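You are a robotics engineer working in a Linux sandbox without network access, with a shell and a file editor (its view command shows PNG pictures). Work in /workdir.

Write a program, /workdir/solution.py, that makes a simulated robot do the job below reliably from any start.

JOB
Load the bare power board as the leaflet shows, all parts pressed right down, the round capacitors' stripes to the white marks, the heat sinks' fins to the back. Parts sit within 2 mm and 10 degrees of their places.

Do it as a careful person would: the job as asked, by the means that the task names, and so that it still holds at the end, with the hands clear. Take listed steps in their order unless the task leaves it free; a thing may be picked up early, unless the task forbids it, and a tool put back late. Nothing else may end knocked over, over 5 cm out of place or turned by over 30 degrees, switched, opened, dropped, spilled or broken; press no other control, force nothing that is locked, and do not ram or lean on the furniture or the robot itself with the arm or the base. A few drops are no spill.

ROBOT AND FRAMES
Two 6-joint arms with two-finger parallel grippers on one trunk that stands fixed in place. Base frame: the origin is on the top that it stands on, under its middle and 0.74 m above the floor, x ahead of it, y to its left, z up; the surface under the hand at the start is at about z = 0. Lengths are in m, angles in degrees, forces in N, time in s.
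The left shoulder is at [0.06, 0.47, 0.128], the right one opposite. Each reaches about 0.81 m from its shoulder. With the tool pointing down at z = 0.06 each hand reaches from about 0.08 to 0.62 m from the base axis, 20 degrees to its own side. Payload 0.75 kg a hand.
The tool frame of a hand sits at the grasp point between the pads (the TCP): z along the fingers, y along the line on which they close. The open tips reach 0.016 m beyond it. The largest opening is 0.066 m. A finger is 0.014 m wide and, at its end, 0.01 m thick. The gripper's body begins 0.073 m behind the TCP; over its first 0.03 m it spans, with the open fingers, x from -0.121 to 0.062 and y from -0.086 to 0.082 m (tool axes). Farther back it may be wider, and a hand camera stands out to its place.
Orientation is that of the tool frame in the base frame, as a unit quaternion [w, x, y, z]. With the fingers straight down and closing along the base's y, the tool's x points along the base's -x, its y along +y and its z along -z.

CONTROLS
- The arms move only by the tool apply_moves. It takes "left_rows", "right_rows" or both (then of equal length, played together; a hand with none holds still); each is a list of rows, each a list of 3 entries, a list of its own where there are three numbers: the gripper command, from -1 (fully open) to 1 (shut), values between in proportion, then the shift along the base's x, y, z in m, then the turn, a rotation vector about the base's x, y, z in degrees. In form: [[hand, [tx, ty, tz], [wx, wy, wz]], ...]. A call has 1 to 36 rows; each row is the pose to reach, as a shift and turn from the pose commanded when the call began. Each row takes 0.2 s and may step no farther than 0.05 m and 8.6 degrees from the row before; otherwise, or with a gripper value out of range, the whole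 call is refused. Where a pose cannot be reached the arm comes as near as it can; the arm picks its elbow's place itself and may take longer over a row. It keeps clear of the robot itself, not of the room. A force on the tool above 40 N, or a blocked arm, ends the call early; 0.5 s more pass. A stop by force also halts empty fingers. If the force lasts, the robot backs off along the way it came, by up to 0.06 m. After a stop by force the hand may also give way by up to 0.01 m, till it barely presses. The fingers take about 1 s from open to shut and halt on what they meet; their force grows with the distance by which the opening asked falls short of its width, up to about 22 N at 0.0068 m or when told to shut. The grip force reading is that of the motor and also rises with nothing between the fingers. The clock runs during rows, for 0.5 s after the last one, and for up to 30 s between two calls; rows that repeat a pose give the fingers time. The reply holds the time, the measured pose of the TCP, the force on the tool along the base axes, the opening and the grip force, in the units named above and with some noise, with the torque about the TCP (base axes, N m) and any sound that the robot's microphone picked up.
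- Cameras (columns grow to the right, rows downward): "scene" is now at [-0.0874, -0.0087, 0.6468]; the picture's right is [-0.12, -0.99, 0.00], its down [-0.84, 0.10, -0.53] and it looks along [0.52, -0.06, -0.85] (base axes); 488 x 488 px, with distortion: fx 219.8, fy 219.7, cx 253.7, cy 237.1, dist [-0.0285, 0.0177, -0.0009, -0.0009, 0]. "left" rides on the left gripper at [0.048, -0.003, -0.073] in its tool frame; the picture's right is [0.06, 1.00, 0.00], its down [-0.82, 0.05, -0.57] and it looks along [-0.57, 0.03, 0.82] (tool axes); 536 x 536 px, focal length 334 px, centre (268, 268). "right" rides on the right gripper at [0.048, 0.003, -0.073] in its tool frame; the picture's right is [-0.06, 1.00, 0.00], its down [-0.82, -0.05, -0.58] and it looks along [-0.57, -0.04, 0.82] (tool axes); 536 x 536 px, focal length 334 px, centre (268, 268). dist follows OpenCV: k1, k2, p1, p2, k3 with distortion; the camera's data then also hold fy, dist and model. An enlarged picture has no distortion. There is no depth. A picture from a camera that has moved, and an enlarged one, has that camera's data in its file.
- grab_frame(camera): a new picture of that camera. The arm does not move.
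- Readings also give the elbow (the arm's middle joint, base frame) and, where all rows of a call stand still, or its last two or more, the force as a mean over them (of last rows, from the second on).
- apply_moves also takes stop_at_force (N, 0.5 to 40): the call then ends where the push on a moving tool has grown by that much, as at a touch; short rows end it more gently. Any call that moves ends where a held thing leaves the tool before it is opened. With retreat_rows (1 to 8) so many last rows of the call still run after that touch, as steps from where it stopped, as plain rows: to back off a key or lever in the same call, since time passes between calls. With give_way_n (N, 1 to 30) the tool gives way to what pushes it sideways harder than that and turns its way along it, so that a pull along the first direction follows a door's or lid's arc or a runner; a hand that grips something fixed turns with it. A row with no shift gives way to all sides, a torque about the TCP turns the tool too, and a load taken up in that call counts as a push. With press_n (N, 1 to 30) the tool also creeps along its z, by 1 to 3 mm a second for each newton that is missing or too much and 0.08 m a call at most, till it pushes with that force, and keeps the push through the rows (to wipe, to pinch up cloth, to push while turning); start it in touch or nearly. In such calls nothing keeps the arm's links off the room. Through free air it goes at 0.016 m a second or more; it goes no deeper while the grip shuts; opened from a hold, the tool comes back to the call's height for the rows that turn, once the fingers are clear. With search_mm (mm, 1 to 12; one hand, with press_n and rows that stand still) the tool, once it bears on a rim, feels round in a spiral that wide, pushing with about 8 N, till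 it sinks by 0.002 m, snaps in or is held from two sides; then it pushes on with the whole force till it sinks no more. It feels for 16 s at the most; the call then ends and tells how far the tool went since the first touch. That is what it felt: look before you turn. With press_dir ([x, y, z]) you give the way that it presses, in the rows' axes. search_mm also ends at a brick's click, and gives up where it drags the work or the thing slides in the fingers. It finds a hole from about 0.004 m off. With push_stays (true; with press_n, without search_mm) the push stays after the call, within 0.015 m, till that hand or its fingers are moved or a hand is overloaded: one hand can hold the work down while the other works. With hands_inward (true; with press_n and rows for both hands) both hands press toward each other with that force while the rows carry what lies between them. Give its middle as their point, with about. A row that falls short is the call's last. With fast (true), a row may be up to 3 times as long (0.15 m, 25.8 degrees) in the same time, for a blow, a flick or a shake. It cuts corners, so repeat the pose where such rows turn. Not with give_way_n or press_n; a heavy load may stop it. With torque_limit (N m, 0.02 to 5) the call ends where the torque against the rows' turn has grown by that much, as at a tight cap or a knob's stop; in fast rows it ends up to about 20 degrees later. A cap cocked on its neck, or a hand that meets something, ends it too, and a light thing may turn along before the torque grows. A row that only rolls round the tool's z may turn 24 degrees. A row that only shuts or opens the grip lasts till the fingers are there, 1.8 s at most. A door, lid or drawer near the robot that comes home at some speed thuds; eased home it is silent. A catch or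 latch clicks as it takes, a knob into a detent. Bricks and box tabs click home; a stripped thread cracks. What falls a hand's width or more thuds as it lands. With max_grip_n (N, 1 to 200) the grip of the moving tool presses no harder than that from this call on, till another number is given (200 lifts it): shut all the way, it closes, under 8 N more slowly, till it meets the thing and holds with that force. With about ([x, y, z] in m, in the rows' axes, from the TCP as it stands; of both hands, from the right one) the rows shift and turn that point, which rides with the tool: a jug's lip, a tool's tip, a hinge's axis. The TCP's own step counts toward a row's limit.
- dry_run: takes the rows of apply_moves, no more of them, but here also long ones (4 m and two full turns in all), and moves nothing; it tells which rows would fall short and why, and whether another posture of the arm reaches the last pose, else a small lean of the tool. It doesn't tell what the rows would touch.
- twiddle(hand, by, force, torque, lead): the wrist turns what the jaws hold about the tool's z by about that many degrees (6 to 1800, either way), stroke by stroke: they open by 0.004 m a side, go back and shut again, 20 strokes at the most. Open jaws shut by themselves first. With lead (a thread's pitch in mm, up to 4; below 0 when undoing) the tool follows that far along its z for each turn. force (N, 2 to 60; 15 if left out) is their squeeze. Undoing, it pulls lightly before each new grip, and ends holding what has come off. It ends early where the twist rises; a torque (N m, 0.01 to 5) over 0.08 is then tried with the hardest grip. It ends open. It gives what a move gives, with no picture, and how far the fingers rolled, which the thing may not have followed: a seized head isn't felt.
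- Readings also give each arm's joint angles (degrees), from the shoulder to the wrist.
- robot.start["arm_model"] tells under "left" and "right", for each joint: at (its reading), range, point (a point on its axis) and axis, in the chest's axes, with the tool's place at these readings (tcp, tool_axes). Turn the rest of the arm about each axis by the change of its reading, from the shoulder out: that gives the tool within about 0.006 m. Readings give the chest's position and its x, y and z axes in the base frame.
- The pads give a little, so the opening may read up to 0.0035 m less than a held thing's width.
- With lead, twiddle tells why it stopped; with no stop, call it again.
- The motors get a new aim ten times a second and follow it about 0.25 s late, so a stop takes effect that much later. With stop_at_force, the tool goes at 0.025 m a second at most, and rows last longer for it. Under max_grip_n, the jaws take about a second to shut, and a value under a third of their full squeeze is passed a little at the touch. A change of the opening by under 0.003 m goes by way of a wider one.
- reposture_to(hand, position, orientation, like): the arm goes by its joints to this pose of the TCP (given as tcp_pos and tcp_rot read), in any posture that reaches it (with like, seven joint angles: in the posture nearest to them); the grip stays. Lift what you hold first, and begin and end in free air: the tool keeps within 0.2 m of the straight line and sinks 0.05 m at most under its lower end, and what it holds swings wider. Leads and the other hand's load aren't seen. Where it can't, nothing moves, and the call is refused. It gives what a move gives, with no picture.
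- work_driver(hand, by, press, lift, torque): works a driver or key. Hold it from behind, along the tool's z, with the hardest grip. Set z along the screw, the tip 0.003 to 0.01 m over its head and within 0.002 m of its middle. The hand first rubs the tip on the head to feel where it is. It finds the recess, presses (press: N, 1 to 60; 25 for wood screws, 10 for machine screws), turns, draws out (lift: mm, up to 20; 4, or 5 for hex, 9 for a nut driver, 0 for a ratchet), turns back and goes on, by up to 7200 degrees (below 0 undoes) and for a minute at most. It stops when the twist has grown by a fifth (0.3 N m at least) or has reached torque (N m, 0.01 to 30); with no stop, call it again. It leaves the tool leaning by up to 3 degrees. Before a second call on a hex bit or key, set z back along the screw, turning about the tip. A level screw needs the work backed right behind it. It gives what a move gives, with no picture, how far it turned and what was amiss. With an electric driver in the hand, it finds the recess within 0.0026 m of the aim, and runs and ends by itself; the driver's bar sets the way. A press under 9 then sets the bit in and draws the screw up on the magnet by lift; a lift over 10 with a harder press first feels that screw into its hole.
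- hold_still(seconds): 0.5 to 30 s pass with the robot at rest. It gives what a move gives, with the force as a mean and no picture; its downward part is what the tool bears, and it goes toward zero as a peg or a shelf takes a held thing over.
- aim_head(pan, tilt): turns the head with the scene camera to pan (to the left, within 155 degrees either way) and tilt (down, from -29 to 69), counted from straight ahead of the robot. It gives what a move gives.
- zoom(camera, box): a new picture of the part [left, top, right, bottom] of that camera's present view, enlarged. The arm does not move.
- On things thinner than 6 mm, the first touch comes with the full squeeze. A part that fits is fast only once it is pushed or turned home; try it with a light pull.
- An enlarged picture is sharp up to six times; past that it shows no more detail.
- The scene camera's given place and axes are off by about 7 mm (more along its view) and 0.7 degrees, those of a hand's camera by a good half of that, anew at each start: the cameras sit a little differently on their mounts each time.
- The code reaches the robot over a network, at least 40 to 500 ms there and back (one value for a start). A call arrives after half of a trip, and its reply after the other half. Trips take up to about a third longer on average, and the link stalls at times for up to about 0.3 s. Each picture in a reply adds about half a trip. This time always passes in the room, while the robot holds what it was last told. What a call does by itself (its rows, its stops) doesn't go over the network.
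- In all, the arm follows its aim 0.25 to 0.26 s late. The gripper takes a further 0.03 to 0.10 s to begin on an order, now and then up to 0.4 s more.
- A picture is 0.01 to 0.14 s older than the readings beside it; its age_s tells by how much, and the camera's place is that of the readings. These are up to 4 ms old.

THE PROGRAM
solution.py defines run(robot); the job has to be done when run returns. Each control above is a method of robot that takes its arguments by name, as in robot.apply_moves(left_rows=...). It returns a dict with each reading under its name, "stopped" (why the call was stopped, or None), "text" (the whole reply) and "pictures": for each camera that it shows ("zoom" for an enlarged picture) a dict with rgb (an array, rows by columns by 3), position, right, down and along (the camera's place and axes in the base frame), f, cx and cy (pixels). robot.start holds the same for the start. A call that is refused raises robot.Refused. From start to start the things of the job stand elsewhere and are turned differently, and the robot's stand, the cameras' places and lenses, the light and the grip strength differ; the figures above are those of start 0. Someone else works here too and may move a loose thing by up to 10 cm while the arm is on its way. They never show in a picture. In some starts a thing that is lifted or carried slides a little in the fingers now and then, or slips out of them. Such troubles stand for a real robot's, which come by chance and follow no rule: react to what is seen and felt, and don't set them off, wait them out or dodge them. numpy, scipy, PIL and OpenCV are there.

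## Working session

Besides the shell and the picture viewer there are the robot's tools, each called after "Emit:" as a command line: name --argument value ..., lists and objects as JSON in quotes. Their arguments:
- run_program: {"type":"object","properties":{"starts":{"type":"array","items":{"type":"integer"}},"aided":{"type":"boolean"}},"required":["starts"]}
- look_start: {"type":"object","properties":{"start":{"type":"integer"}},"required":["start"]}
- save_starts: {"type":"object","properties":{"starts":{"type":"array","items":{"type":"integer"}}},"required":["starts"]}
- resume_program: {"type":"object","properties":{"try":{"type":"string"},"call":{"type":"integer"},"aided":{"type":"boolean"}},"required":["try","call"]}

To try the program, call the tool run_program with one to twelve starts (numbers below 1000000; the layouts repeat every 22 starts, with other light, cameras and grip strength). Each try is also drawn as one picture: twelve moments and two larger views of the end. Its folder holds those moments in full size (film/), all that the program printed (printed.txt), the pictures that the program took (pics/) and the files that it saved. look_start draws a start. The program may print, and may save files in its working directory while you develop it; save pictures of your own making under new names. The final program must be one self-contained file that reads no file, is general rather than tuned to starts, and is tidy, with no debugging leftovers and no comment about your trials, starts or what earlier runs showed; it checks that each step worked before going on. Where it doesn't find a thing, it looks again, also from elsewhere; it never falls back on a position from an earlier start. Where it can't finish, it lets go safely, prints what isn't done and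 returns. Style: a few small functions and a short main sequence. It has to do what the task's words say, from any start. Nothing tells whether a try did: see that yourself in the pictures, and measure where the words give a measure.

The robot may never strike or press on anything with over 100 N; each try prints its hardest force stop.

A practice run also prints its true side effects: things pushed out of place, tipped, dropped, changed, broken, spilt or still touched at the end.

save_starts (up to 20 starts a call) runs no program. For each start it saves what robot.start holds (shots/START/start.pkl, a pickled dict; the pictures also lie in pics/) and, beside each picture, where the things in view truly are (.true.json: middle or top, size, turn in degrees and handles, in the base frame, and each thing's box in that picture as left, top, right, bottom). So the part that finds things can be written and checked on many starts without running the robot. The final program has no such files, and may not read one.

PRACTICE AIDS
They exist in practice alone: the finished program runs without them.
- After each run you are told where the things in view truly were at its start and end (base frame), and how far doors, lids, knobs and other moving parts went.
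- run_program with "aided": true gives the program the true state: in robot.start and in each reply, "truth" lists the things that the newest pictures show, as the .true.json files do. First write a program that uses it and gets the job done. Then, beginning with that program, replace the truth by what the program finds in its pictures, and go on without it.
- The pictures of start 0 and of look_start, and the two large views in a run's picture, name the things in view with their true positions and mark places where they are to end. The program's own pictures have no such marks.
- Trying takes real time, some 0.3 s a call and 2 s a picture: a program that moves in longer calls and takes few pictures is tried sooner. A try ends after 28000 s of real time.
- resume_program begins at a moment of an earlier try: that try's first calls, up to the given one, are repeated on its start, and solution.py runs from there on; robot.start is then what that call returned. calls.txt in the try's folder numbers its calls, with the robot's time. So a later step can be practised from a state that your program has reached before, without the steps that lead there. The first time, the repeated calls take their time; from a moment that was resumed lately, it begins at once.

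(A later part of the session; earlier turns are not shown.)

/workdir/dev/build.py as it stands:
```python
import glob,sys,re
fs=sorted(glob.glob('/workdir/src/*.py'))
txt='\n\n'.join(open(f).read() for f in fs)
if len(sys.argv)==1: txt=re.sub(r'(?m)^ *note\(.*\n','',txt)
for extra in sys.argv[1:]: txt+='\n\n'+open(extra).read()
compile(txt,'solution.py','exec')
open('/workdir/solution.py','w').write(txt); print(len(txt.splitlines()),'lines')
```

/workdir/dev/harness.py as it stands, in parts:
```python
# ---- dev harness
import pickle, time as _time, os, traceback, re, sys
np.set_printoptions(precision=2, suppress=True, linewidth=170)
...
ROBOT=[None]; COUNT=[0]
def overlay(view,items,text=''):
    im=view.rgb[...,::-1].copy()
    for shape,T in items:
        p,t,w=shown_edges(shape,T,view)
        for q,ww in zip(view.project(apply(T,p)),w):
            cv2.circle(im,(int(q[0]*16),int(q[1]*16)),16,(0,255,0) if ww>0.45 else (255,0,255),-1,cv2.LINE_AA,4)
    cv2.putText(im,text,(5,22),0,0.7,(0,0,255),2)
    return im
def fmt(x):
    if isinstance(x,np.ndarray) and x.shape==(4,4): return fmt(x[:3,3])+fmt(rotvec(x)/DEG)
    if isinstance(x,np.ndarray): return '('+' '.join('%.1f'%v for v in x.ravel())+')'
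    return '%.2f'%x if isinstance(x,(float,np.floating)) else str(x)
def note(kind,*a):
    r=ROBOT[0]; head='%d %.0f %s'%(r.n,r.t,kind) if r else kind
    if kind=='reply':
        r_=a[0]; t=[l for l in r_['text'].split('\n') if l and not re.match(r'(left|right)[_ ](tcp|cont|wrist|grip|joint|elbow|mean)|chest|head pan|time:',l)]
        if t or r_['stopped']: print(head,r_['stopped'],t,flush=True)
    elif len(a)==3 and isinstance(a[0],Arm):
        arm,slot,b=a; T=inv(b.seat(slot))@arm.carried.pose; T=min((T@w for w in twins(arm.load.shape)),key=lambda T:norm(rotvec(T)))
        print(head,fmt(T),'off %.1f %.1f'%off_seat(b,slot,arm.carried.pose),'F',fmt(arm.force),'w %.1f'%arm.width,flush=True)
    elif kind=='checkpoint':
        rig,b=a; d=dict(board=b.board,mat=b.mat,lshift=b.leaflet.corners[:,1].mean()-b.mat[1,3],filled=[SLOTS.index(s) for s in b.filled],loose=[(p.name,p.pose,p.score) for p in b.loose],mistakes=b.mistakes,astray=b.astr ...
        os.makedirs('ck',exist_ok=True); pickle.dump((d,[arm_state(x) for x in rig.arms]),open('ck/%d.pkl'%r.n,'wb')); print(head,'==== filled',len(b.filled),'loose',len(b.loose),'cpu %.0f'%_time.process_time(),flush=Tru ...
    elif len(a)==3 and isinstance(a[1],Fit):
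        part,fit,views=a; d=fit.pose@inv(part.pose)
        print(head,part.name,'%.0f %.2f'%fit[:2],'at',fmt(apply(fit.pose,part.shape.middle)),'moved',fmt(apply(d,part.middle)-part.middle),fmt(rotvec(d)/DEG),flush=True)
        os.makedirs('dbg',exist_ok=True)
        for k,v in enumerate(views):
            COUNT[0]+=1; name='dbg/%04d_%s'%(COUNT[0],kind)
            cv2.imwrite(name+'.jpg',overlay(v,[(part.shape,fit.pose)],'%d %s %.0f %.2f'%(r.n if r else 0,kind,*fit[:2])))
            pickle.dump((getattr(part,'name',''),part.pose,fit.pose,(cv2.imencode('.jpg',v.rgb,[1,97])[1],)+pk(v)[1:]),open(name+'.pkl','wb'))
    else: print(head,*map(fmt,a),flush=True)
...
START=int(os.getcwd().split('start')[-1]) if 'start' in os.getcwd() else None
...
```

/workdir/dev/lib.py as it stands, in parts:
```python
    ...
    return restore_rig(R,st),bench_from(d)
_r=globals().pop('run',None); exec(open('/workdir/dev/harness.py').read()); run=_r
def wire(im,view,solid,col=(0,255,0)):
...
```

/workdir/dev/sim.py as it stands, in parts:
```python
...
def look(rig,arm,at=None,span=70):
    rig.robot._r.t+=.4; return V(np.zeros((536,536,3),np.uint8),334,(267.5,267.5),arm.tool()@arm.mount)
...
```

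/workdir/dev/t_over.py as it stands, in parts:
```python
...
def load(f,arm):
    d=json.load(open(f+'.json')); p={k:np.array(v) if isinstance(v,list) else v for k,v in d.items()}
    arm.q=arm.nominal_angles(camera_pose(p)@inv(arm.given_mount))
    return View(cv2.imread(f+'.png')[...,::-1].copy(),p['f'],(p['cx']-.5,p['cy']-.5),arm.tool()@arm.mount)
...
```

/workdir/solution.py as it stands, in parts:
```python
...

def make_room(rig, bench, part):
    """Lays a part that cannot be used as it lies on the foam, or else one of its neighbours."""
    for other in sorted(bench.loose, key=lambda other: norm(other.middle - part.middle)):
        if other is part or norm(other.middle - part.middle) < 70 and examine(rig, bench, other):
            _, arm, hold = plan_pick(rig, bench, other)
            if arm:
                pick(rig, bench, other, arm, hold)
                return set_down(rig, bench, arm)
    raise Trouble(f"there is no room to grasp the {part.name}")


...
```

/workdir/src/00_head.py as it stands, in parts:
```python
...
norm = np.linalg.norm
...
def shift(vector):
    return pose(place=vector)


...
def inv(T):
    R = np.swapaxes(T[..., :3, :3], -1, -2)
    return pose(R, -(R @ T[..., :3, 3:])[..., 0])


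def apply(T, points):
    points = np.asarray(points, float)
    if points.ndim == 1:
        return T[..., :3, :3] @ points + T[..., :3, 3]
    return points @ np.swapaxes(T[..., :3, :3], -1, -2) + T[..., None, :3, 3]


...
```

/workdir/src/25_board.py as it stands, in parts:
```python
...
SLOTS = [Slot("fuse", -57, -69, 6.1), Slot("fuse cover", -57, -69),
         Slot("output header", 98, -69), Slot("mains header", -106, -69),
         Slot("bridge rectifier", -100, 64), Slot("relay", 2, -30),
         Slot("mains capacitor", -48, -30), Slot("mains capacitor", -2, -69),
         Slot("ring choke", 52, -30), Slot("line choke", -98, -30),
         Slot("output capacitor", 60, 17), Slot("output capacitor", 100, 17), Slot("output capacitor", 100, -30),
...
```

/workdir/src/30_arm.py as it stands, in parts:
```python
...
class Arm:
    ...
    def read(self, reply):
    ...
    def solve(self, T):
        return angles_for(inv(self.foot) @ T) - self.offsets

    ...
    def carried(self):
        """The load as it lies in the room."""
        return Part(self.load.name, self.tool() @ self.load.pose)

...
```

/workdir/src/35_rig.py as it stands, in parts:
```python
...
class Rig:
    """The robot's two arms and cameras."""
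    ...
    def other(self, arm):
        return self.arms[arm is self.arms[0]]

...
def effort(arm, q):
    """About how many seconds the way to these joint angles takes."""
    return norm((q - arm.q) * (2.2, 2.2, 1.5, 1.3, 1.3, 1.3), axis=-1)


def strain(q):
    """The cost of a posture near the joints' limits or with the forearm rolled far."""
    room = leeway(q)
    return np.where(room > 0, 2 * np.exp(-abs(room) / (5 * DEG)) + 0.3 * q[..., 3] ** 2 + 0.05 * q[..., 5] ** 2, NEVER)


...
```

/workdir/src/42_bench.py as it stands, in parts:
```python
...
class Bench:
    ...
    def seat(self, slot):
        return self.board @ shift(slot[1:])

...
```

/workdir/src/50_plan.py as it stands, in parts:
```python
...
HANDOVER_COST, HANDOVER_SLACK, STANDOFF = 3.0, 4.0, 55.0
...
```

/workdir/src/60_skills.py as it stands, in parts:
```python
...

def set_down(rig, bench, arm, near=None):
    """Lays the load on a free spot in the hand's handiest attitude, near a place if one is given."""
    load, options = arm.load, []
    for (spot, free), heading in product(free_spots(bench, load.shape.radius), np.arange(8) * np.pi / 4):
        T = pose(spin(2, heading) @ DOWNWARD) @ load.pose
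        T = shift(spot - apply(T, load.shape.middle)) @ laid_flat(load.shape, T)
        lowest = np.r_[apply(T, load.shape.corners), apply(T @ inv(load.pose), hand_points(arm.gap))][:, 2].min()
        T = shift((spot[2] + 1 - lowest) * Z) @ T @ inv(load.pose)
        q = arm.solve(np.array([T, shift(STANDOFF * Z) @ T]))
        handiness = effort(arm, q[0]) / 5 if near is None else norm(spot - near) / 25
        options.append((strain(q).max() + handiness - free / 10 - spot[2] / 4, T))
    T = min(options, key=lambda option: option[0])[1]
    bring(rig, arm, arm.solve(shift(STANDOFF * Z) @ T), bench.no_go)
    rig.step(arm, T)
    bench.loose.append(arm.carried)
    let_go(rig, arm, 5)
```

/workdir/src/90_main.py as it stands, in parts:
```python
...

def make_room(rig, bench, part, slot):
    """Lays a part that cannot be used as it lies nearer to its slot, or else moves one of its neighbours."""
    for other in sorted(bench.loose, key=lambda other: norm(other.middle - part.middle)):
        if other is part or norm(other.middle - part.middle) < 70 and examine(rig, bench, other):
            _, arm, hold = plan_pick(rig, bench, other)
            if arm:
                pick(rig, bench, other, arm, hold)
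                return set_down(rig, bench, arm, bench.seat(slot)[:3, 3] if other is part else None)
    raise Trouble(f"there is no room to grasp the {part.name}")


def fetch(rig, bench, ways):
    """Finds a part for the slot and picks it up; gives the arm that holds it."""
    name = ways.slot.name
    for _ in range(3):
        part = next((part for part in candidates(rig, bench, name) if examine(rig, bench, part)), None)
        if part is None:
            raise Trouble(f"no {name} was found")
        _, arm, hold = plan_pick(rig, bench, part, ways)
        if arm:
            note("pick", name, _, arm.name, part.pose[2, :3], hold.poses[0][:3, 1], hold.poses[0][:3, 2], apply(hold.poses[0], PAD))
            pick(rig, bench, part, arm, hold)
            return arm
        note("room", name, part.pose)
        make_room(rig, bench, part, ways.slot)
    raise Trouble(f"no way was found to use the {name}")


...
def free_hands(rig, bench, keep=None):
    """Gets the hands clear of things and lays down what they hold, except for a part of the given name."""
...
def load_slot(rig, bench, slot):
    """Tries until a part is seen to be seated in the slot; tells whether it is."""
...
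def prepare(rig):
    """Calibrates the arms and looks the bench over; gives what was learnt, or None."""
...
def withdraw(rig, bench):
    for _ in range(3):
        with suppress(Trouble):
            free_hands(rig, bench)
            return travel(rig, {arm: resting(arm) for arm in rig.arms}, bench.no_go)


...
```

```bash
cd /workdir; python3 - <<'EOF'
p='src/60_skills.py'; s=open(p).read()
s=s.replace('''def set_down(rig, bench, arm, near=None):
    """Lays the load on a free spot in the hand's handiest attitude, near a place if one is given."""''','''def set_down(rig, bench, arm, for_both=False):
    """Lays the load on a free spot in the hand's handiest attitude, if asked where both hands reach it."""''')
s=s.replace('''        q = arm.solve(np.array([T, shift(STANDOFF * Z) @ T]))
        handiness = effort(arm, q[0]) / 5 if near is None else norm(spot - near) / 25
        options.append((strain(q).max() + handiness - free / 10 - spot[2] / 4, T))
''','''        own, others = (strain(a.solve(np.array([T, shift(STANDOFF * Z) @ T]))).max() for a in (arm, rig.other(arm)))
        options.append((own + for_both * min(others, 20) + effort(arm, arm.solve(T)) / 5 - free / 10 - spot[2] / 4, T))
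''')
open(p,'w').write(s)
p='src/90_main.py'; s=open(p).read()
s=s.replace('''def make_room(rig, bench, part, slot):
    """Lays a part that cannot be used as it lies nearer to its slot, or else moves one of its neighbours."""''','''def make_room(rig, bench, part):
    """Lays a part that cannot be used as it lies where both hands reach it, or else moves one of its neighbours."""''')
s=s.replace("bench.seat(slot)[:3, 3] if other is part else None)","for_both=other is part)").replace("make_room(rig, bench, part, ways.slot)","make_room(rig, bench, part)")
open(p,'w').write(s)
EOF
cd dev; timeout 570 python3 sim.py 0 0 pick missed pass room 2>&1 | tail -70
```

```text
3 6 room fuse (141.9 234.5 3.2)(89.3 12.9 12.9)
16 34 pick fuse 4.03 right (-0.0 1.0 -0.0) (0.0 -0.0 -1.0) (0.0 -1.0 0.0) (-0.0 2.5 0.0)
33 68 pick fuse cover 9.12 right (0.0 0.0 -1.0) (-0.0 -1.0 0.0) (0.0 0.0 1.0) (0.0 0.0 4.5)
38 77 pass 8.15 (-1.0 0.0 0.0) (-0.0 -1.0 -0.0) (0.0 3.0 6.5)
45 91 pass 3.93 (-0.0 -1.0 0.0) (-0.0 0.0 -1.0) (0.0 0.0 8.5)
63 125 pick output header 7.50 right (0.0 0.0 -1.0) (-1.0 0.0 0.0) (0.0 0.0 1.0) (0.0 0.0 4.5)
68 133 pass 5.71 (-0.0 -1.0 0.0) (-0.3 0.0 -1.0) (0.8 0.0 9.3)
85 167 pick mains header 17.36 right (0.0 1.0 0.0) (1.0 -0.0 0.0) (-0.0 -1.0 -0.3) (-0.0 3.2 11.5)
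90 177 pass 13.39 (-0.0 -1.0 0.0) (0.5 -0.0 0.9) (1.1 0.0 0.4)
97 190 pass 6.49 (-1.0 0.0 0.0) (0.0 0.0 -1.0) (0.0 -0.0 10.5)
117 234 pick bridge rectifier 8.19 left (0.0 -1.0 0.0) (-1.0 0.0 0.0) (0.0 1.0 0.0) (0.0 -2.5 5.5)
122 245 pass 4.27 (0.0 1.0 0.0) (0.0 0.0 -1.0) (-0.0 -0.0 12.0)
140 283 pick relay 9.81 left (-1.0 0.0 0.0) (0.0 1.0 0.0) (1.0 0.0 0.3) (-10.2 -0.0 9.9)
145 291 pass 5.06 (0.0 1.0 0.0) (0.0 0.0 -1.0) (4.0 -0.0 12.5)
164 332 pick mains capacitor 8.76 right (-1.0 0.0 0.0) (0.0 1.0 0.0) (0.7 0.0 -0.7) (-1.7 -0.0 11.2)
180 367 pick mains capacitor 11.56 right (0.0 -1.0 0.0) (-1.0 0.0 0.0) (0.0 1.0 -0.3) (0.0 -1.8 14.1)
185 380 pass 9.25 (-0.0 -1.0 0.0) (0.0 0.0 1.0) (0.0 0.0 10.0)
192 393 pass 5.40 (1.0 -0.0 0.0) (-0.0 -0.0 -1.0) (-0.0 0.0 12.0)
209 428 pick ring choke 9.95 right (0.0 -1.0 0.0) (-1.0 0.0 0.0) (0.0 1.0 0.3) (0.0 -0.4 13.4)
214 439 pass 6.25 (0.0 1.0 0.0) (0.3 0.0 -1.0) (-1.0 -0.0 17.2)
233 478 pick line choke 4.98 left (0.0 1.0 0.0) (-1.0 0.0 0.0) (-0.0 -1.0 -0.0) (0.0 -0.5 12.5)
238 487 pass 3.86 (0.0 1.0 0.0) (0.0 0.0 -1.0) (-0.0 -0.0 15.0)
255 520 pick output capacitor 9.35 right (-0.1 1.0 0.0) (-1.0 -0.1 0.0) (0.1 -1.0 0.3) (-0.0 0.0 8.4)
260 531 pass 7.19 (-0.0 -1.0 0.0) (-0.3 0.0 -1.0) (-1.4 0.0 22.6)
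278 568 pick output capacitor 8.71 right (0.7 -0.8 0.0) (0.8 0.7 0.0) (-0.6 0.7 0.3) (0.0 -0.0 8.4)
283 578 pass 6.81 (0.5 -0.9 0.0) (-0.0 -0.0 -1.0) (-0.0 0.0 22.5)
300 610 pick output capacitor 10.08 left (1.0 0.2 0.0) (-0.2 1.0 0.0) (-1.0 -0.2 -0.0) (1.5 0.3 4.5)
305 620 pass 6.46 (0.0 1.0 0.0) (0.3 0.0 -1.0) (-1.8 -0.0 19.2)
323 656 pick standby transformer 8.40 left (-1.0 0.0 0.0) (-0.0 -1.0 0.0) (1.0 -0.0 0.3) (-1.2 0.0 1.3)
328 667 pass 4.21 (-1.0 0.0 0.0) (0.0 0.0 -1.0) (0.0 -0.0 10.4)
345 702 pick main transformer 5.47 left (0.0 0.0 -1.0) (-1.0 0.0 0.0) (0.0 0.0 1.0) (0.0 0.0 13.4)
350 714 pass 4.66 (0.0 1.0 0.0) (0.0 0.0 -1.0) (0.0 -0.0 13.5)
368 753 pick heat sink 5.82 left (0.0 -1.0 0.0) (1.0 -0.0 0.0) (0.0 1.0 -0.0) (-0.0 3.7 11.0)
373 766 pass 4.57 (0.0 1.0 0.0) (0.0 0.0 -1.0) (0.0 1.9 13.5)
390 797 pick heat sink 9.40 right (0.0 -1.0 0.0) (-1.0 0.0 0.0) (0.0 1.0 0.0) (0.0 0.8 23.0)
395 809 pass 5.92 (0.0 1.0 0.0) (0.0 0.0 -1.0) (0.0 1.9 13.5)
416 852 pick reservoir capacitor 6.73 left (-0.2 -1.0 0.0) (1.0 -0.2 0.0) (0.2 1.0 -0.0) (0.1 0.5 9.5)
421 864 pass 5.28 (0.9 -0.5 0.0) (-0.0 -0.0 -1.0) (-0.0 0.0 28.0)
438 899 pick reservoir capacitor 5.80 left (-0.5 -0.9 0.0) (0.9 -0.5 0.0) (0.5 0.9 0.3) (0.2 0.4 17.6)
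443 909 pass 4.66 (0.5 0.9 0.0) (0.0 -0.0 -1.0) (-0.0 -0.0 22.0)
all parts are seated
sim time 940 calls 459 cpu 71
```

```bash
cd /workdir/dev; (timeout 570 python3 sim.py 12 0.03 room missed > /tmp/s12.txt 2>&1 &  timeout 570 python3 sim.py 6 0.03 room missed > /tmp/s6.txt 2>&1; wait; timeout 300 python3 sim.py 9 0.0 room missed > /tmp/s9.txt 2>&1 &  timeout 300 python3 sim.py 7 0.0 room missed > /tmp/s7.txt 2>&1; wait); tail -n 30 /tmp/s12.txt /tmp/s6.txt /tmp/s9.txt /tmp/s7.txt
```

```text
==> /tmp/s12.txt <==
208 446 room ring choke (387.5 267.3 22.0)(-89.9 -5.3 5.3)
there is no room to grasp the ring choke; trying again
210 451 room ring choke (387.5 267.3 22.0)(-89.9 -5.3 5.3)
there is no room to grasp the ring choke; trying again
212 456 room ring choke (387.5 267.3 22.0)(-89.9 -5.3 5.3)
there is no room to grasp the ring choke; trying again
214 461 room ring choke (387.5 267.3 22.0)(-89.9 -5.3 5.3)
there is no room to grasp the ring choke; trying again
216 465 room ring choke (387.5 267.3 22.0)(-89.9 -5.3 5.3)
there is no room to grasp the ring choke; trying again
218 470 room ring choke (387.5 267.3 22.0)(-89.9 -5.3 5.3)
there is no room to grasp the ring choke; trying again
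220 475 room ring choke (387.5 267.3 22.0)(-89.9 -5.3 5.3)
there is no room to grasp the ring choke; trying again
222 480 room ring choke (387.5 267.3 22.0)(-89.9 -5.3 5.3)
there is no room to grasp the ring choke; trying again
224 485 room ring choke (387.5 267.3 22.0)(-89.9 -5.3 5.3)
there is no room to grasp the ring choke; trying again
226 489 room ring choke (387.5 267.3 22.0)(-89.9 -5.3 5.3)
there is no room to grasp the ring choke; trying again
not loaded: ring choke, line choke, output capacitor, output capacitor, output capacitor, standby transformer, main transformer, heat sink, heat sink, reservoir capacitor, reservoir capacitor
sim time 495 calls 227 cpu 40

==> /tmp/s6.txt <==
3 6 room fuse (290.4 312.2 3.2)(31.3 109.2 109.2)
the relay has slipped out of the fingers; trying again
the output capacitor has slipped out of the fingers; trying again
the fingers did not get round the output capacitor; trying again
no free way for the left arm; trying again
no free way for the left arm; trying again
the heat sink has slipped out of the fingers; trying again
all parts are seated
sim time 1113 calls 537 cpu 97

==> /tmp/s9.txt <==
all parts are seated
sim time 896 calls 439 cpu 66

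==> /tmp/s7.txt <==
the main transformer is not seated; trying again
348 721 room main transformer (317.1 125.0 37.5)(-0.5 0.9 97.9)
all parts are seated
sim time 956 calls 467 cpu 76
```

```bash
cd /workdir; python3 - <<'EOF'
p='dev/harness.py'; s=open(p).read()
s=s.replace("""'w %.1f'%arm.width,flush=True)
""","""'w %.1f'%arm.width,flush=True)
        if slot.name in PICS and r:
            v=Rig.look(RIG[0],arm,arm.carried.middle,70); COUNT[0]+=1; cv2.imwrite('dbg/%04d_%s.jpg'%(COUNT[0],kind),overlay(v,[(arm.load.shape,arm.carried.pose)],'%d %s'%(r.n,kind)))
        if r and (slot.name in PICS or kind=='seen'): tell_truth(slot.name,arm.carried.middle,b.seat(slot))
""")
s=s.replace("""        os.makedirs('dbg',exist_ok=True)
        for k,v""","""        if kind in('examine','seated','again'): tell_truth(part.name,apply(fit.pose,part.shape.middle))
        os.makedirs('dbg',exist_ok=True)
        for k,v""")
s=s.replace("        rig,b=a; d=dict(","        rig,b=a; RIG[0]=rig; d=dict(")
s=s.replace("def note(kind,*a):","""PICS=globals().get('PICS',()); RIG=[None]
def tell_truth(name,middle,seat=None):
    T=[t for t in (ROBOT[0].last or {}).get('truth',[]) if t['name'].replace('ceramic ','').startswith(name) and ('cover' in t['name'])==('cover' in name) and 'centre' in t] if ROBOT[0] else []
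    if T:
        t=min(T,key=lambda t:norm(np.array(t['centre'])*1e3-middle)); c=np.array(t['centre'])*1e3
        print('     truth',fmt(c),'minus belief',fmt(c-middle),'' if seat is None else 'in seat '+fmt(apply(inv(seat),c)),'yaw',t.get('yaw'),'tilt',t.get('tilt'),flush=True)
def note(kind,*a):""")
s=s.replace("'cpu %.0f'%_time.process_time()","'cpu %.0f rss %d wall %s'%(_time.process_time(),resource.getrusage(0).ru_maxrss/1024,_time.strftime('%H:%M'))").replace("import pickle, time as _time,","import resource, pickle, time as _time,")
open(p,'w').write(s)
EOF
cat > dev/exp9.py <<'EOF'
TRIES=4; PICS=('fuse','fuse cover')
SUBSETS={1:[0,1,2,3],5:[0,1,3,2],13:[0,1,2,3],19:[0,1,3,2],3:[8,15,16,17],7:[15,17,18,8],12:[4,6,10,13,14],6:[5,9,14,11,15]}
def run(robot):
    rig=Rig(robot); bench=prepare(rig)
    for k in SUBSETS[START]:
        ok=load_slot(rig,bench,SLOTS[k]); print('RESULT',SLOTS[k].name,ok,'%.0f'%robot.t)
        if not ok:
            with suppress(Trouble): free_hands(rig,bench)
    withdraw(rig,bench)
EOF
python3 dev/build.py dev/exp9.py dev/harness.py; free -m
```

```text
2305 lines
               total        used        free      shared  buff/cache   available
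Mem:            3987         357        3516          13         336        3629
Swap:              0           0           0
```

Emit:
run_program --starts '[1,5,13,19,3,7,12,6]' --aided true

```text
start 1: the program ran to its end; ended at 607 s after 252 calls; force stops 0; side effects: none; picture: runs/019_start1/film.png
truly, at the start (base frame, m): bare power board middle [0.35, 0.015, 0.026], turned -90.0 degrees; main transformer middle [0.418, 0.492, 0.017], turned 109.0 degrees; standby transformer middle [0.136, -0.15, 0.012], turned 32.0 degrees; output capacitor middle [0.35, -0.2, 0.025], turned -90.0 degrees; output capacitor middle [0.346, -0.467, 0.008], turned 158.0 degrees; output capacitor middle [0.35, 0.315, 0.025], turned -90.0 degrees; line choke middle [0.541, 0.398, 0.009], turned -95.0 degrees; mains capacitor middle [0.497, -0.253, 0.013], turned -163.0 degrees; mains capacitor middle [0.206, -0.234, 0.013], turned 135.0 degrees; relay middle [0.153, -0.028, 0.011], turned -135.0 degrees; bridge rectifier middle [0.492, 0.138, 0.01], turned -50.0 degrees; mains header middle [0.167, 0.253, 0.008], turned 29.0 degrees; output header middle [0.242, -0.451, 0.005], turned 103.0 degrees; heat sink middle [0.54, 0.343, 0.008], turned -35.0 degrees; heat sink middle [0.168, -0.367, 0.012], turned -60.0 degrees; reservoir capacitor middle [0.255, 0.23, 0.03], turned -90.0 degrees
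truly, at the end (base frame, m): bare power board middle [0.35, 0.015, 0.026], turned -90.0 degrees; main transformer middle [0.418, 0.492, 0.017], turned 109.0 degrees; standby transformer middle [0.136, -0.15, 0.012], turned 32.0 degrees; output capacitor middle [0.35, -0.2, 0.025], turned -90.0 degrees; output capacitor middle [0.346, -0.467, 0.008], turned 158.0 degrees; line choke middle [0.541, 0.398, 0.009], turned -95.0 degrees; ring choke middle [0.48, -0.417, 0.017], turned -132.0 degrees; mains capacitor middle [0.497, -0.253, 0.013], turned -163.0 degrees; mains capacitor middle [0.206, -0.234, 0.013], turned 135.0 degrees; relay middle [0.153, -0.028, 0.011], turned -135.0 degrees; bridge rectifier middle [0.492, 0.138, 0.01], turned -50.0 degrees; mains header middle [0.281, 0.119, 0.041], turned 90.0 degrees; output header middle [0.242, -0.451, 0.005], turned 103.0 degrees; heat sink middle [0.54, 0.343, 0.008], turned -35.0 degrees; heat sink middle [0.168, -0.367, 0.012], turned -60.0 degrees; reservoir capacitor middle [0.255, 0.23, 0.03], turned -90.0 degrees

start 5: the program ran to its end; ended at 769 s after 409 calls; force stops 0; side effects: none; picture: runs/019_start5/film.png
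truly, at the start (base frame, m): bare power board middle [0.358, 0.022, 0.026], turned 99.0 degrees; main transformer middle [0.157, 0.294, 0.017], turned -75.0 degrees; standby transformer middle [0.319, -0.47, 0.012], turned 64.0 degrees; output capacitor middle [0.375, -0.142, 0.015], turned -177.0 degrees; output capacitor middle [0.411, -0.452, 0.015], turned 85.0 degrees; output capacitor middle [0.35, 0.315, 0.025], turned -90.0 degrees; line choke middle [0.171, 0.337, 0.013], turned -173.0 degrees; ring choke middle [0.167, 0.038, 0.007], turned -168.0 degrees; mains capacitor middle [0.539, -0.244, 0.006], turned 108.0 degrees; mains capacitor middle [0.204, -0.219, 0.013], turned 70.0 degrees; relay middle [0.506, -0.178, 0.018], turned -90.0 degrees; output header middle [0.206, -0.277, 0.012], turned -10.0 degrees; heat sink middle [0.199, -0.364, 0.015], turned 89.0 degrees; reservoir capacitor middle [0.161, 0.184, 0.012], turned -119.0 degrees; reservoir capacitor middle [0.196, 0.435, 0.019], turned -90.0 degrees; ceramic fuse middle [0.259, -0.196, 0.018], turned -167.0 degrees
truly, at the end (base frame, m): bare power board middle [0.357, 0.021, 0.026], turned 99.0 degrees; main transformer middle [0.157, 0.294, 0.017], turned -75.0 degrees; standby transformer middle [0.319, -0.47, 0.012], turned 64.0 degrees; output capacitor middle [0.375, -0.141, 0.015], turned -177.0 degrees; output capacitor middle [0.411, -0.452, 0.015], turned 85.0 degrees; output capacitor middle [0.35, 0.315, 0.025], turned -90.0 degrees; line choke middle [0.171, 0.337, 0.013], turned -173.0 degrees; ring choke middle [0.167, 0.038, 0.007], turned -168.0 degrees; mains capacitor middle [0.539, -0.244, 0.006], turned 108.0 degrees; mains capacitor middle [0.204, -0.219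, 0.013], turned 70.0 degrees; relay middle [0.506, -0.178, 0.018], turned -90.0 degrees; bridge rectifier middle [0.504, 0.346, 0.01], turned 143.0 degrees; mains header middle [0.39, 0.456, 0.012], turned 66.0 degrees; output header middle [0.411, 0.129, 0.041], turned 99.0 degrees; heat sink middle [0.447, 0.315, 0.028], turned -90.0 degrees; heat sink middle [0.199, -0.364, 0.015], turned 89.0 degrees

start 13: the program ran to its end; ended at 801 s after 377 calls; force stops 0; side effects: none; picture: runs/019_start13/film.png
truly, at the start (base frame, m): bare power board middle [0.3, 0.065, 0.026], turned -90.0 degrees; main transformer middle [0.442, 0.351, 0.026], turned 175.0 degrees; standby transformer middle [0.373, -0.401, 0.012], turned -48.0 degrees; output capacitor middle [0.3, -0.15, 0.025], turned -90.0 degrees; output capacitor middle [0.258, -0.405, 0.015], turned 132.0 degrees; output capacitor middle [0.3, 0.365, 0.025], turned -90.0 degrees; line choke middle [0.152, 0.359, 0.016], turned -35.0 degrees; mains capacitor middle [0.355, -0.09, 0.015], turned 3.0 degrees; mains capacitor middle [0.108, -0.124, 0.006], turned 112.0 degrees; bridge rectifier middle [0.239, 0.233, 0.01], turned 85.0 degrees; output header middle [0.179, -0.407, 0.005], turned -159.0 degrees; heat sink middle [0.473, 0.427, 0.008], turned -89.0 degrees; heat sink middle [0.114, -0.24, 0.012], turned 150.0 degrees; reservoir capacitor middle [0.278, 0.543, 0.02], turned 179.0 degrees; ceramic fuse middle [0.433, 0.165, 0.01], turned 40.0 degrees; fuse cover middle [0.328, 0.295, 0.022], turned 120.0 degrees
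truly, at the end (base frame, m): bare power board middle [0.298, 0.066, 0.026], turned -90.0 degrees; main transformer middle [0.442, 0.351, 0.026], turned 175.0 degrees; standby transformer middle [0.373, -0.401, 0.012], turned -48.0 degrees; output capacitor middle [0.3, -0.15, 0.025], turned -90.0 degrees; output capacitor middle [0.258, -0.405, 0.015], turned 132.0 degrees; output capacitor middle [0.3, 0.365, 0.025], turned -90.0 degrees; line choke middle [0.152, 0.359, 0.016], turned -35.0 degrees; mains capacitor middle [0.108, -0.124, 0.006], turned 112.0 degrees; relay middle [0.207, -0.096, 0.015], turned 17.0 degrees; bridge rectifier middle [0.239, 0.233, 0.01], turned 85.0 degrees; mains header middle [0.228, 0.17, 0.041], turned -89.0 degrees; output header middle [0.179, -0.407, 0.005], turned -159.0 degrees; heat sink middle [0.473, 0.427, 0.008], turned -89.0 degrees; heat sink middle [0.114, -0.239, 0.012], turned 150.0 degrees; reservoir capacitor middle [0.278, 0.543, 0.02], turned 179.0 degrees; ceramic fuse middle [0.229, 0.121, 0.043], turned 90.0 degrees

start 19: the program ran to its end; ended at 1109 s after 461 calls; force stops 1, the hardest at 40 N; side effects: none; picture: runs/019_start19/film.png
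truly, at the start (base frame, m): bare power board middle [0.35, 0.015, 0.026], turned -90.0 degrees; main transformer middle [0.54, 0.429, 0.017], turned 109.0 degrees; standby transformer middle [0.156, -0.26, 0.012], turned 9.0 degrees; output capacitor middle [0.364, -0.147, 0.015], turned 178.0 degrees; output capacitor middle [0.35, 0.315, 0.025], turned -90.0 degrees; line choke middle [0.393, 0.494, 0.015], turned 156.0 degrees; mains capacitor middle [0.486, -0.224, 0.016], turned -104.0 degrees; mains capacitor middle [0.166, -0.212, 0.006], turned 90.0 degrees; mains header middle [0.412, 0.475, 0.008], turned -177.0 degrees; output header middle [0.131, -0.24, 0.005], turned -126.0 degrees; heat sink middle [0.531, 0.282, 0.009], turned 78.0 degrees; heat sink middle [0.238, -0.402, 0.028], turned 161.0 degrees; reservoir capacitor middle [0.161, 0.239, 0.013], turned 71.0 degrees; reservoir capacitor middle [0.312, 0.496, 0.012], turned -168.0 degrees; ceramic fuse middle [0.484, -0.044, 0.01], turned 164.0 degrees; fuse cover middle [0.398, 0.298, 0.022], turned -71.0 degrees
truly, at the end (base frame, m): bare power board middle [0.348, 0.017, 0.026], turned -91.0 degrees; main transformer middle [0.54, 0.429, 0.017], turned 109.0 degrees; standby transformer middle [0.156, -0.26, 0.012], turned 9.0 degrees; output capacitor middle [0.364, -0.147, 0.015], turned 178.0 degrees; output capacitor middle [0.447, -0.509, 0.008], turned -61.0 degrees; output capacitor middle [0.35, 0.315, 0.025], turned -90.0 degrees; line choke middle [0.393, 0.494, 0.015], turned 156.0 degrees; ring choke middle [0.172, -0.006, 0.007], turned -98.0 degrees; mains capacitor middle [0.166, -0.209, 0.006], turned 90.0 degrees; relay middle [0.212, -0.081, 0.018], turned 176.0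 degrees; bridge rectifier middle [0.13, 0.13, 0.003], turned -167.0 degrees; mains header middle [0.28, 0.122, 0.041], turned -91.0 degrees; output header middle [0.277, -0.082, 0.041], turned 90.0 degrees; heat sink middle [0.531, 0.282, 0.009], turned 78.0 degrees; heat sink middle [0.238, -0.402, 0.028], turned 161.0 degrees; reservoir capacitor middle [0.161, 0.239, 0.013], turned 71.0 degrees

start 3: the program ran to its end; ended at 1706 s after 882 calls; force stops 0; side effects: screen cloth is still touched; picture: runs/019_start3/film.png
truly, at the start (base frame, m): bare power board middle [0.35, -0.035, 0.026], turned -90.0 degrees; main transformer middle [0.46, 0.443, 0.017], turned -5.0 degrees; standby transformer middle [0.209, -0.261, 0.019], turned -144.0 degrees; output capacitor middle [0.27, -0.188, 0.015], turned 95.0 degrees; output capacitor middle [0.35, -0.42, 0.025], turned -90.0 degrees; output capacitor middle [0.35, 0.265, 0.025], turned -90.0 degrees; line choke middle [0.138, 0.149, 0.009], turned 38.0 degrees; ring choke middle [0.454, -0.492, 0.011], turned 38.0 degrees; mains capacitor middle [0.445, -0.25, 0.022], turned -90.0 degrees; mains capacitor middle [0.165, -0.22, 0.006], turned 118.0 degrees; relay middle [0.378, -0.197, 0.015], turned -154.0 degrees; bridge rectifier middle [0.13, 0.116, 0.003], turned 132.0 degrees; mains header middle [0.167, 0.033, 0.005], turned 7.0 degrees; output header middle [0.353, -0.479, 0.012], turned 41.0 degrees; heat sink middle [0.499, 0.236, 0.022], turned -15.0 degrees; heat sink middle [0.197, -0.471, 0.022], turned -101.0 degrees
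truly, at the end (base frame, m): bare power board middle [0.351, -0.034, 0.026], turned -90.0 degrees; main transformer middle [0.46, 0.443, 0.017], turned -5.0 degrees; standby transformer middle [0.209, -0.261, 0.019], turned -144.0 degrees; output capacitor middle [0.27, -0.188, 0.015], turned 94.0 degrees; output capacitor middle [0.35, -0.42, 0.025], turned -90.0 degrees; output capacitor middle [0.35, 0.265, 0.025], turned -90.0 degrees; line choke middle [0.138, 0.149, 0.009], turned 38.0 degrees; ring choke middle [0.321, -0.088, 0.048], turned -90.0 degrees; mains capacitor middle [0.445, -0.25, 0.022], turned -90.0 degrees; mains capacitor middle [0.165, -0.22, 0.006], turned 118.0 degrees; relay middle [0.378, -0.197, 0.015], turned -154.0 degrees; bridge rectifier middle [0.13, 0.116, 0.003], turned 132.0 degrees; output header middle [0.353, -0.479, 0.012], turned 41.0 degrees; heat sink middle [0.417, -0.074, 0.05], turned -90.0 degrees; heat sink middle [0.417, 0.0, 0.051], turned -90.0 degrees; reservoir capacitor middle [0.274, 0.126, 0.022], turned -179.0 degrees

start 7: the program ran to its end; ended at 744 s after 335 calls; force stops 4, the hardest at 45 N; side effects: none; picture: runs/019_start7/film.png
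truly, at the start (base frame, m): bare power board middle [0.335, 0.124, 0.026], turned 80.0 degrees; main transformer middle [0.4, 0.578, 0.02], turned -124.0 degrees; standby transformer middle [0.547, -0.297, 0.012], turned -174.0 degrees; output capacitor middle [0.35, -0.1, 0.025], turned -90.0 degrees; output capacitor middle [0.341, -0.392, 0.008], turned 43.0 degrees; output capacitor middle [0.35, 0.415, 0.025], turned -90.0 degrees; line choke middle [0.218, 0.504, 0.02], turned 89.0 degrees; ring choke middle [0.155, -0.106, 0.007], turned -114.0 degrees; mains capacitor middle [0.486, -0.062, 0.013], turned 106.0 degrees; mains capacitor middle [0.255, -0.1, 0.022], turned -90.0 degrees; relay middle [0.491, -0.191, 0.015], turned 147.0 degrees; mains header middle [0.116, 0.245, 0.005], turned -111.0 degrees; output header middle [0.461, -0.366, 0.005], turned 102.0 degrees; heat sink middle [0.51, 0.442, 0.021], turned 179.0 degrees; heat sink middle [0.224, -0.33, 0.015], turned 70.0 degrees; reservoir capacitor middle [0.162, 0.356, 0.012], turned 102.0 degrees
truly, at the end (base frame, m): bare power board middle [0.335, 0.124, 0.026], turned 80.0 degrees; main transformer middle [0.4, 0.578, 0.02], turned -124.0 degrees; standby transformer middle [0.547, -0.297, 0.012], turned -174.0 degrees; output capacitor middle [0.35, -0.1, 0.025], turned -90.0 degrees; output capacitor middle [0.341, -0.392, 0.008], turned 43.0 degrees; output capacitor middle [0.35, 0.415, 0.025], turned -90.0 degrees; line choke middle [0.218, 0.504, 0.02], turned 89.0 degrees; ring choke middle [0.374, 0.172, 0.048], turned 81.0 degrees; mains capacitor middle [0.486, -0.062, 0.013], turned 106.0 degrees; mains capacitor middle [0.255, -0.1, 0.022], turned -90.0 degrees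; relay middle [0.491, -0.191, 0.015], turned 147.0 degrees; bridge rectifier middle [0.525, 0.554, 0.003], turned -11.0 degrees; mains header middle [0.116, 0.245, 0.005], turned -111.0 degrees; output header middle [0.461, -0.366, 0.005], turned 102.0 degrees; heat sink middle [0.264, 0.1, 0.05], turned 80.0 degrees; heat sink middle [0.224, -0.33, 0.015], turned 70.0 degrees

start 12: the program ran to its end; ended at 705 s after 326 calls; force stops 0; side effects: none; picture: runs/019_start12/film.png
truly, at the start (base frame, m): bare power board middle [0.3, 0.165, 0.026], turned -90.0 degrees; main transformer middle [0.488, 0.584, 0.017], turned -3.0 degrees; standby transformer middle [0.115, -0.025, 0.01], turned 126.0 degrees; output capacitor middle [0.3, -0.05, 0.025], turned -90.0 degrees; output capacitor middle [0.225, -0.268, 0.015], turned -98.0 degrees; output capacitor middle [0.3, 0.465, 0.025], turned -90.0 degrees; line choke middle [0.382, 0.439, 0.025], turned -104.0 degrees; ring choke middle [0.438, -0.308, 0.013], turned -125.0 degrees; mains capacitor middle [0.481, -0.111, 0.006], turned -137.0 degrees; mains capacitor middle [0.205, -0.05, 0.022], turned -90.0 degrees; relay middle [0.452, -0.039, 0.018], turned 138.0 degrees; bridge rectifier middle [0.428, 0.162, 0.01], turned 88.0 degrees; mains header middle [0.093, 0.21, 0.005], turned -112.0 degrees; output header middle [0.445, 0.087, 0.012], turned 27.0 degrees; heat sink middle [0.457, 0.443, 0.021], turned 147.0 degrees; heat sink middle [0.13, -0.106, 0.012], turned -142.0 degrees
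truly, at the end (base frame, m): bare power board middle [0.3, 0.164, 0.026], turned -90.0 degrees; main transformer middle [0.317, 0.157, 0.05], turned -90.0 degrees; standby transformer middle [0.115, -0.025, 0.01], turned 126.0 degrees; output capacitor middle [0.3, -0.05, 0.025], turned -90.0 degrees; output capacitor middle [0.225, -0.268, 0.015], turned -98.0 degrees; output capacitor middle [0.317, 0.102, 0.047], turned -90.0 degrees; line choke middle [0.382, 0.439, 0.025], turned -104.0 degrees; ring choke middle [0.438, -0.308, 0.013], turned -125.0 degrees; mains capacitor middle [0.27, 0.21, 0.044], turned 90.0 degrees; mains capacitor middle [0.205, -0.05, 0.022], turned -90.0 degrees; relay middle [0.452, -0.039, 0.018], turned 138.0 degrees; bridge rectifier middle [0.393, 0.525, 0.018], turned -90.0 degrees; mains header middle [0.093, 0.21, 0.005], turned -112.0 degrees; output header middle [0.445, 0.087, 0.012], turned 27.0 degrees; heat sink middle [0.457, 0.443, 0.021], turned 147.0 degrees; heat sink middle [0.13, -0.106, 0.012], turned -142.0 degrees

start 6: the program ran to its end; ended at 745 s after 348 calls; force stops 0; side effects: none; picture: runs/019_start6/film.png
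truly, at the start (base frame, m): bare power board middle [0.35, -0.185, 0.026], turned -90.0 degrees; main transformer middle [0.152, 0.103, 0.016], turned -102.0 degrees; standby transformer middle [0.489, -0.285, 0.019], turned 157.0 degrees; output capacitor middle [0.231, -0.352, 0.015], turned 30.0 degrees; output capacitor middle [0.35, -0.57, 0.025], turned -90.0 degrees; output capacitor middle [0.35, 0.115, 0.025], turned -90.0 degrees; line choke middle [0.547, 0.257, 0.013], turned -2.0 degrees; mains capacitor middle [0.454, -0.343, 0.015], turned -2.0 degrees; mains capacitor middle [0.208, -0.451, 0.013], turned 32.0 degrees; relay middle [0.477, -0.168, 0.018], turned 123.0 degrees; bridge rectifier middle [0.5, -0.104, 0.01], turned 115.0 degrees; mains header middle [0.402, 0.29, 0.005], turned -133.0 degrees; output header middle [0.306, -0.621, 0.012], turned -39.0 degrees; heat sink middle [0.447, 0.115, 0.028], turned -90.0 degrees; heat sink middle [0.195, -0.591, 0.015], turned -16.0 degrees; reservoir capacitor middle [0.153, 0.017, 0.012], turned 0.0 degrees
truly, at the end (base frame, m): bare power board middle [0.351, -0.184, 0.026], turned -90.0 degrees; main transformer middle [0.368, -0.192, 0.05], turned -90.0 degrees; standby transformer middle [0.489, -0.285, 0.019], turned 157.0 degrees; output capacitor middle [0.368, -0.286, 0.047], turned -87.0 degrees; output capacitor middle [0.35, -0.57, 0.025], turned -90.0 degrees; mains capacitor middle [0.455, -0.343, 0.014], turned -1.0 degrees; mains capacitor middle [0.208, -0.451, 0.013], turned 32.0 degrees; relay middle [0.321, -0.188, 0.043], turned 90.0 degrees; bridge rectifier middle [0.5, -0.104, 0.01], turned 115.0 degrees; mains header middle [0.402, 0.29, 0.005], turned -133.0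 degrees; output header middle [0.306, -0.621, 0.012], turned -39.0 degrees; heat sink middle [0.417, -0.149, 0.05], turned -90.0 degrees; reservoir capacitor middle [0.153, 0.017, 0.012], turned 0.0 degrees; reservoir capacitor middle [0.152, 0.173, 0.012], turned 92.0 degrees; ceramic fuse middle [0.11, -0.237, 0.003], turned -120.0 degrees; fuse cover middle [0.152, -0.1, 0.007], turned 81.0 degrees
```

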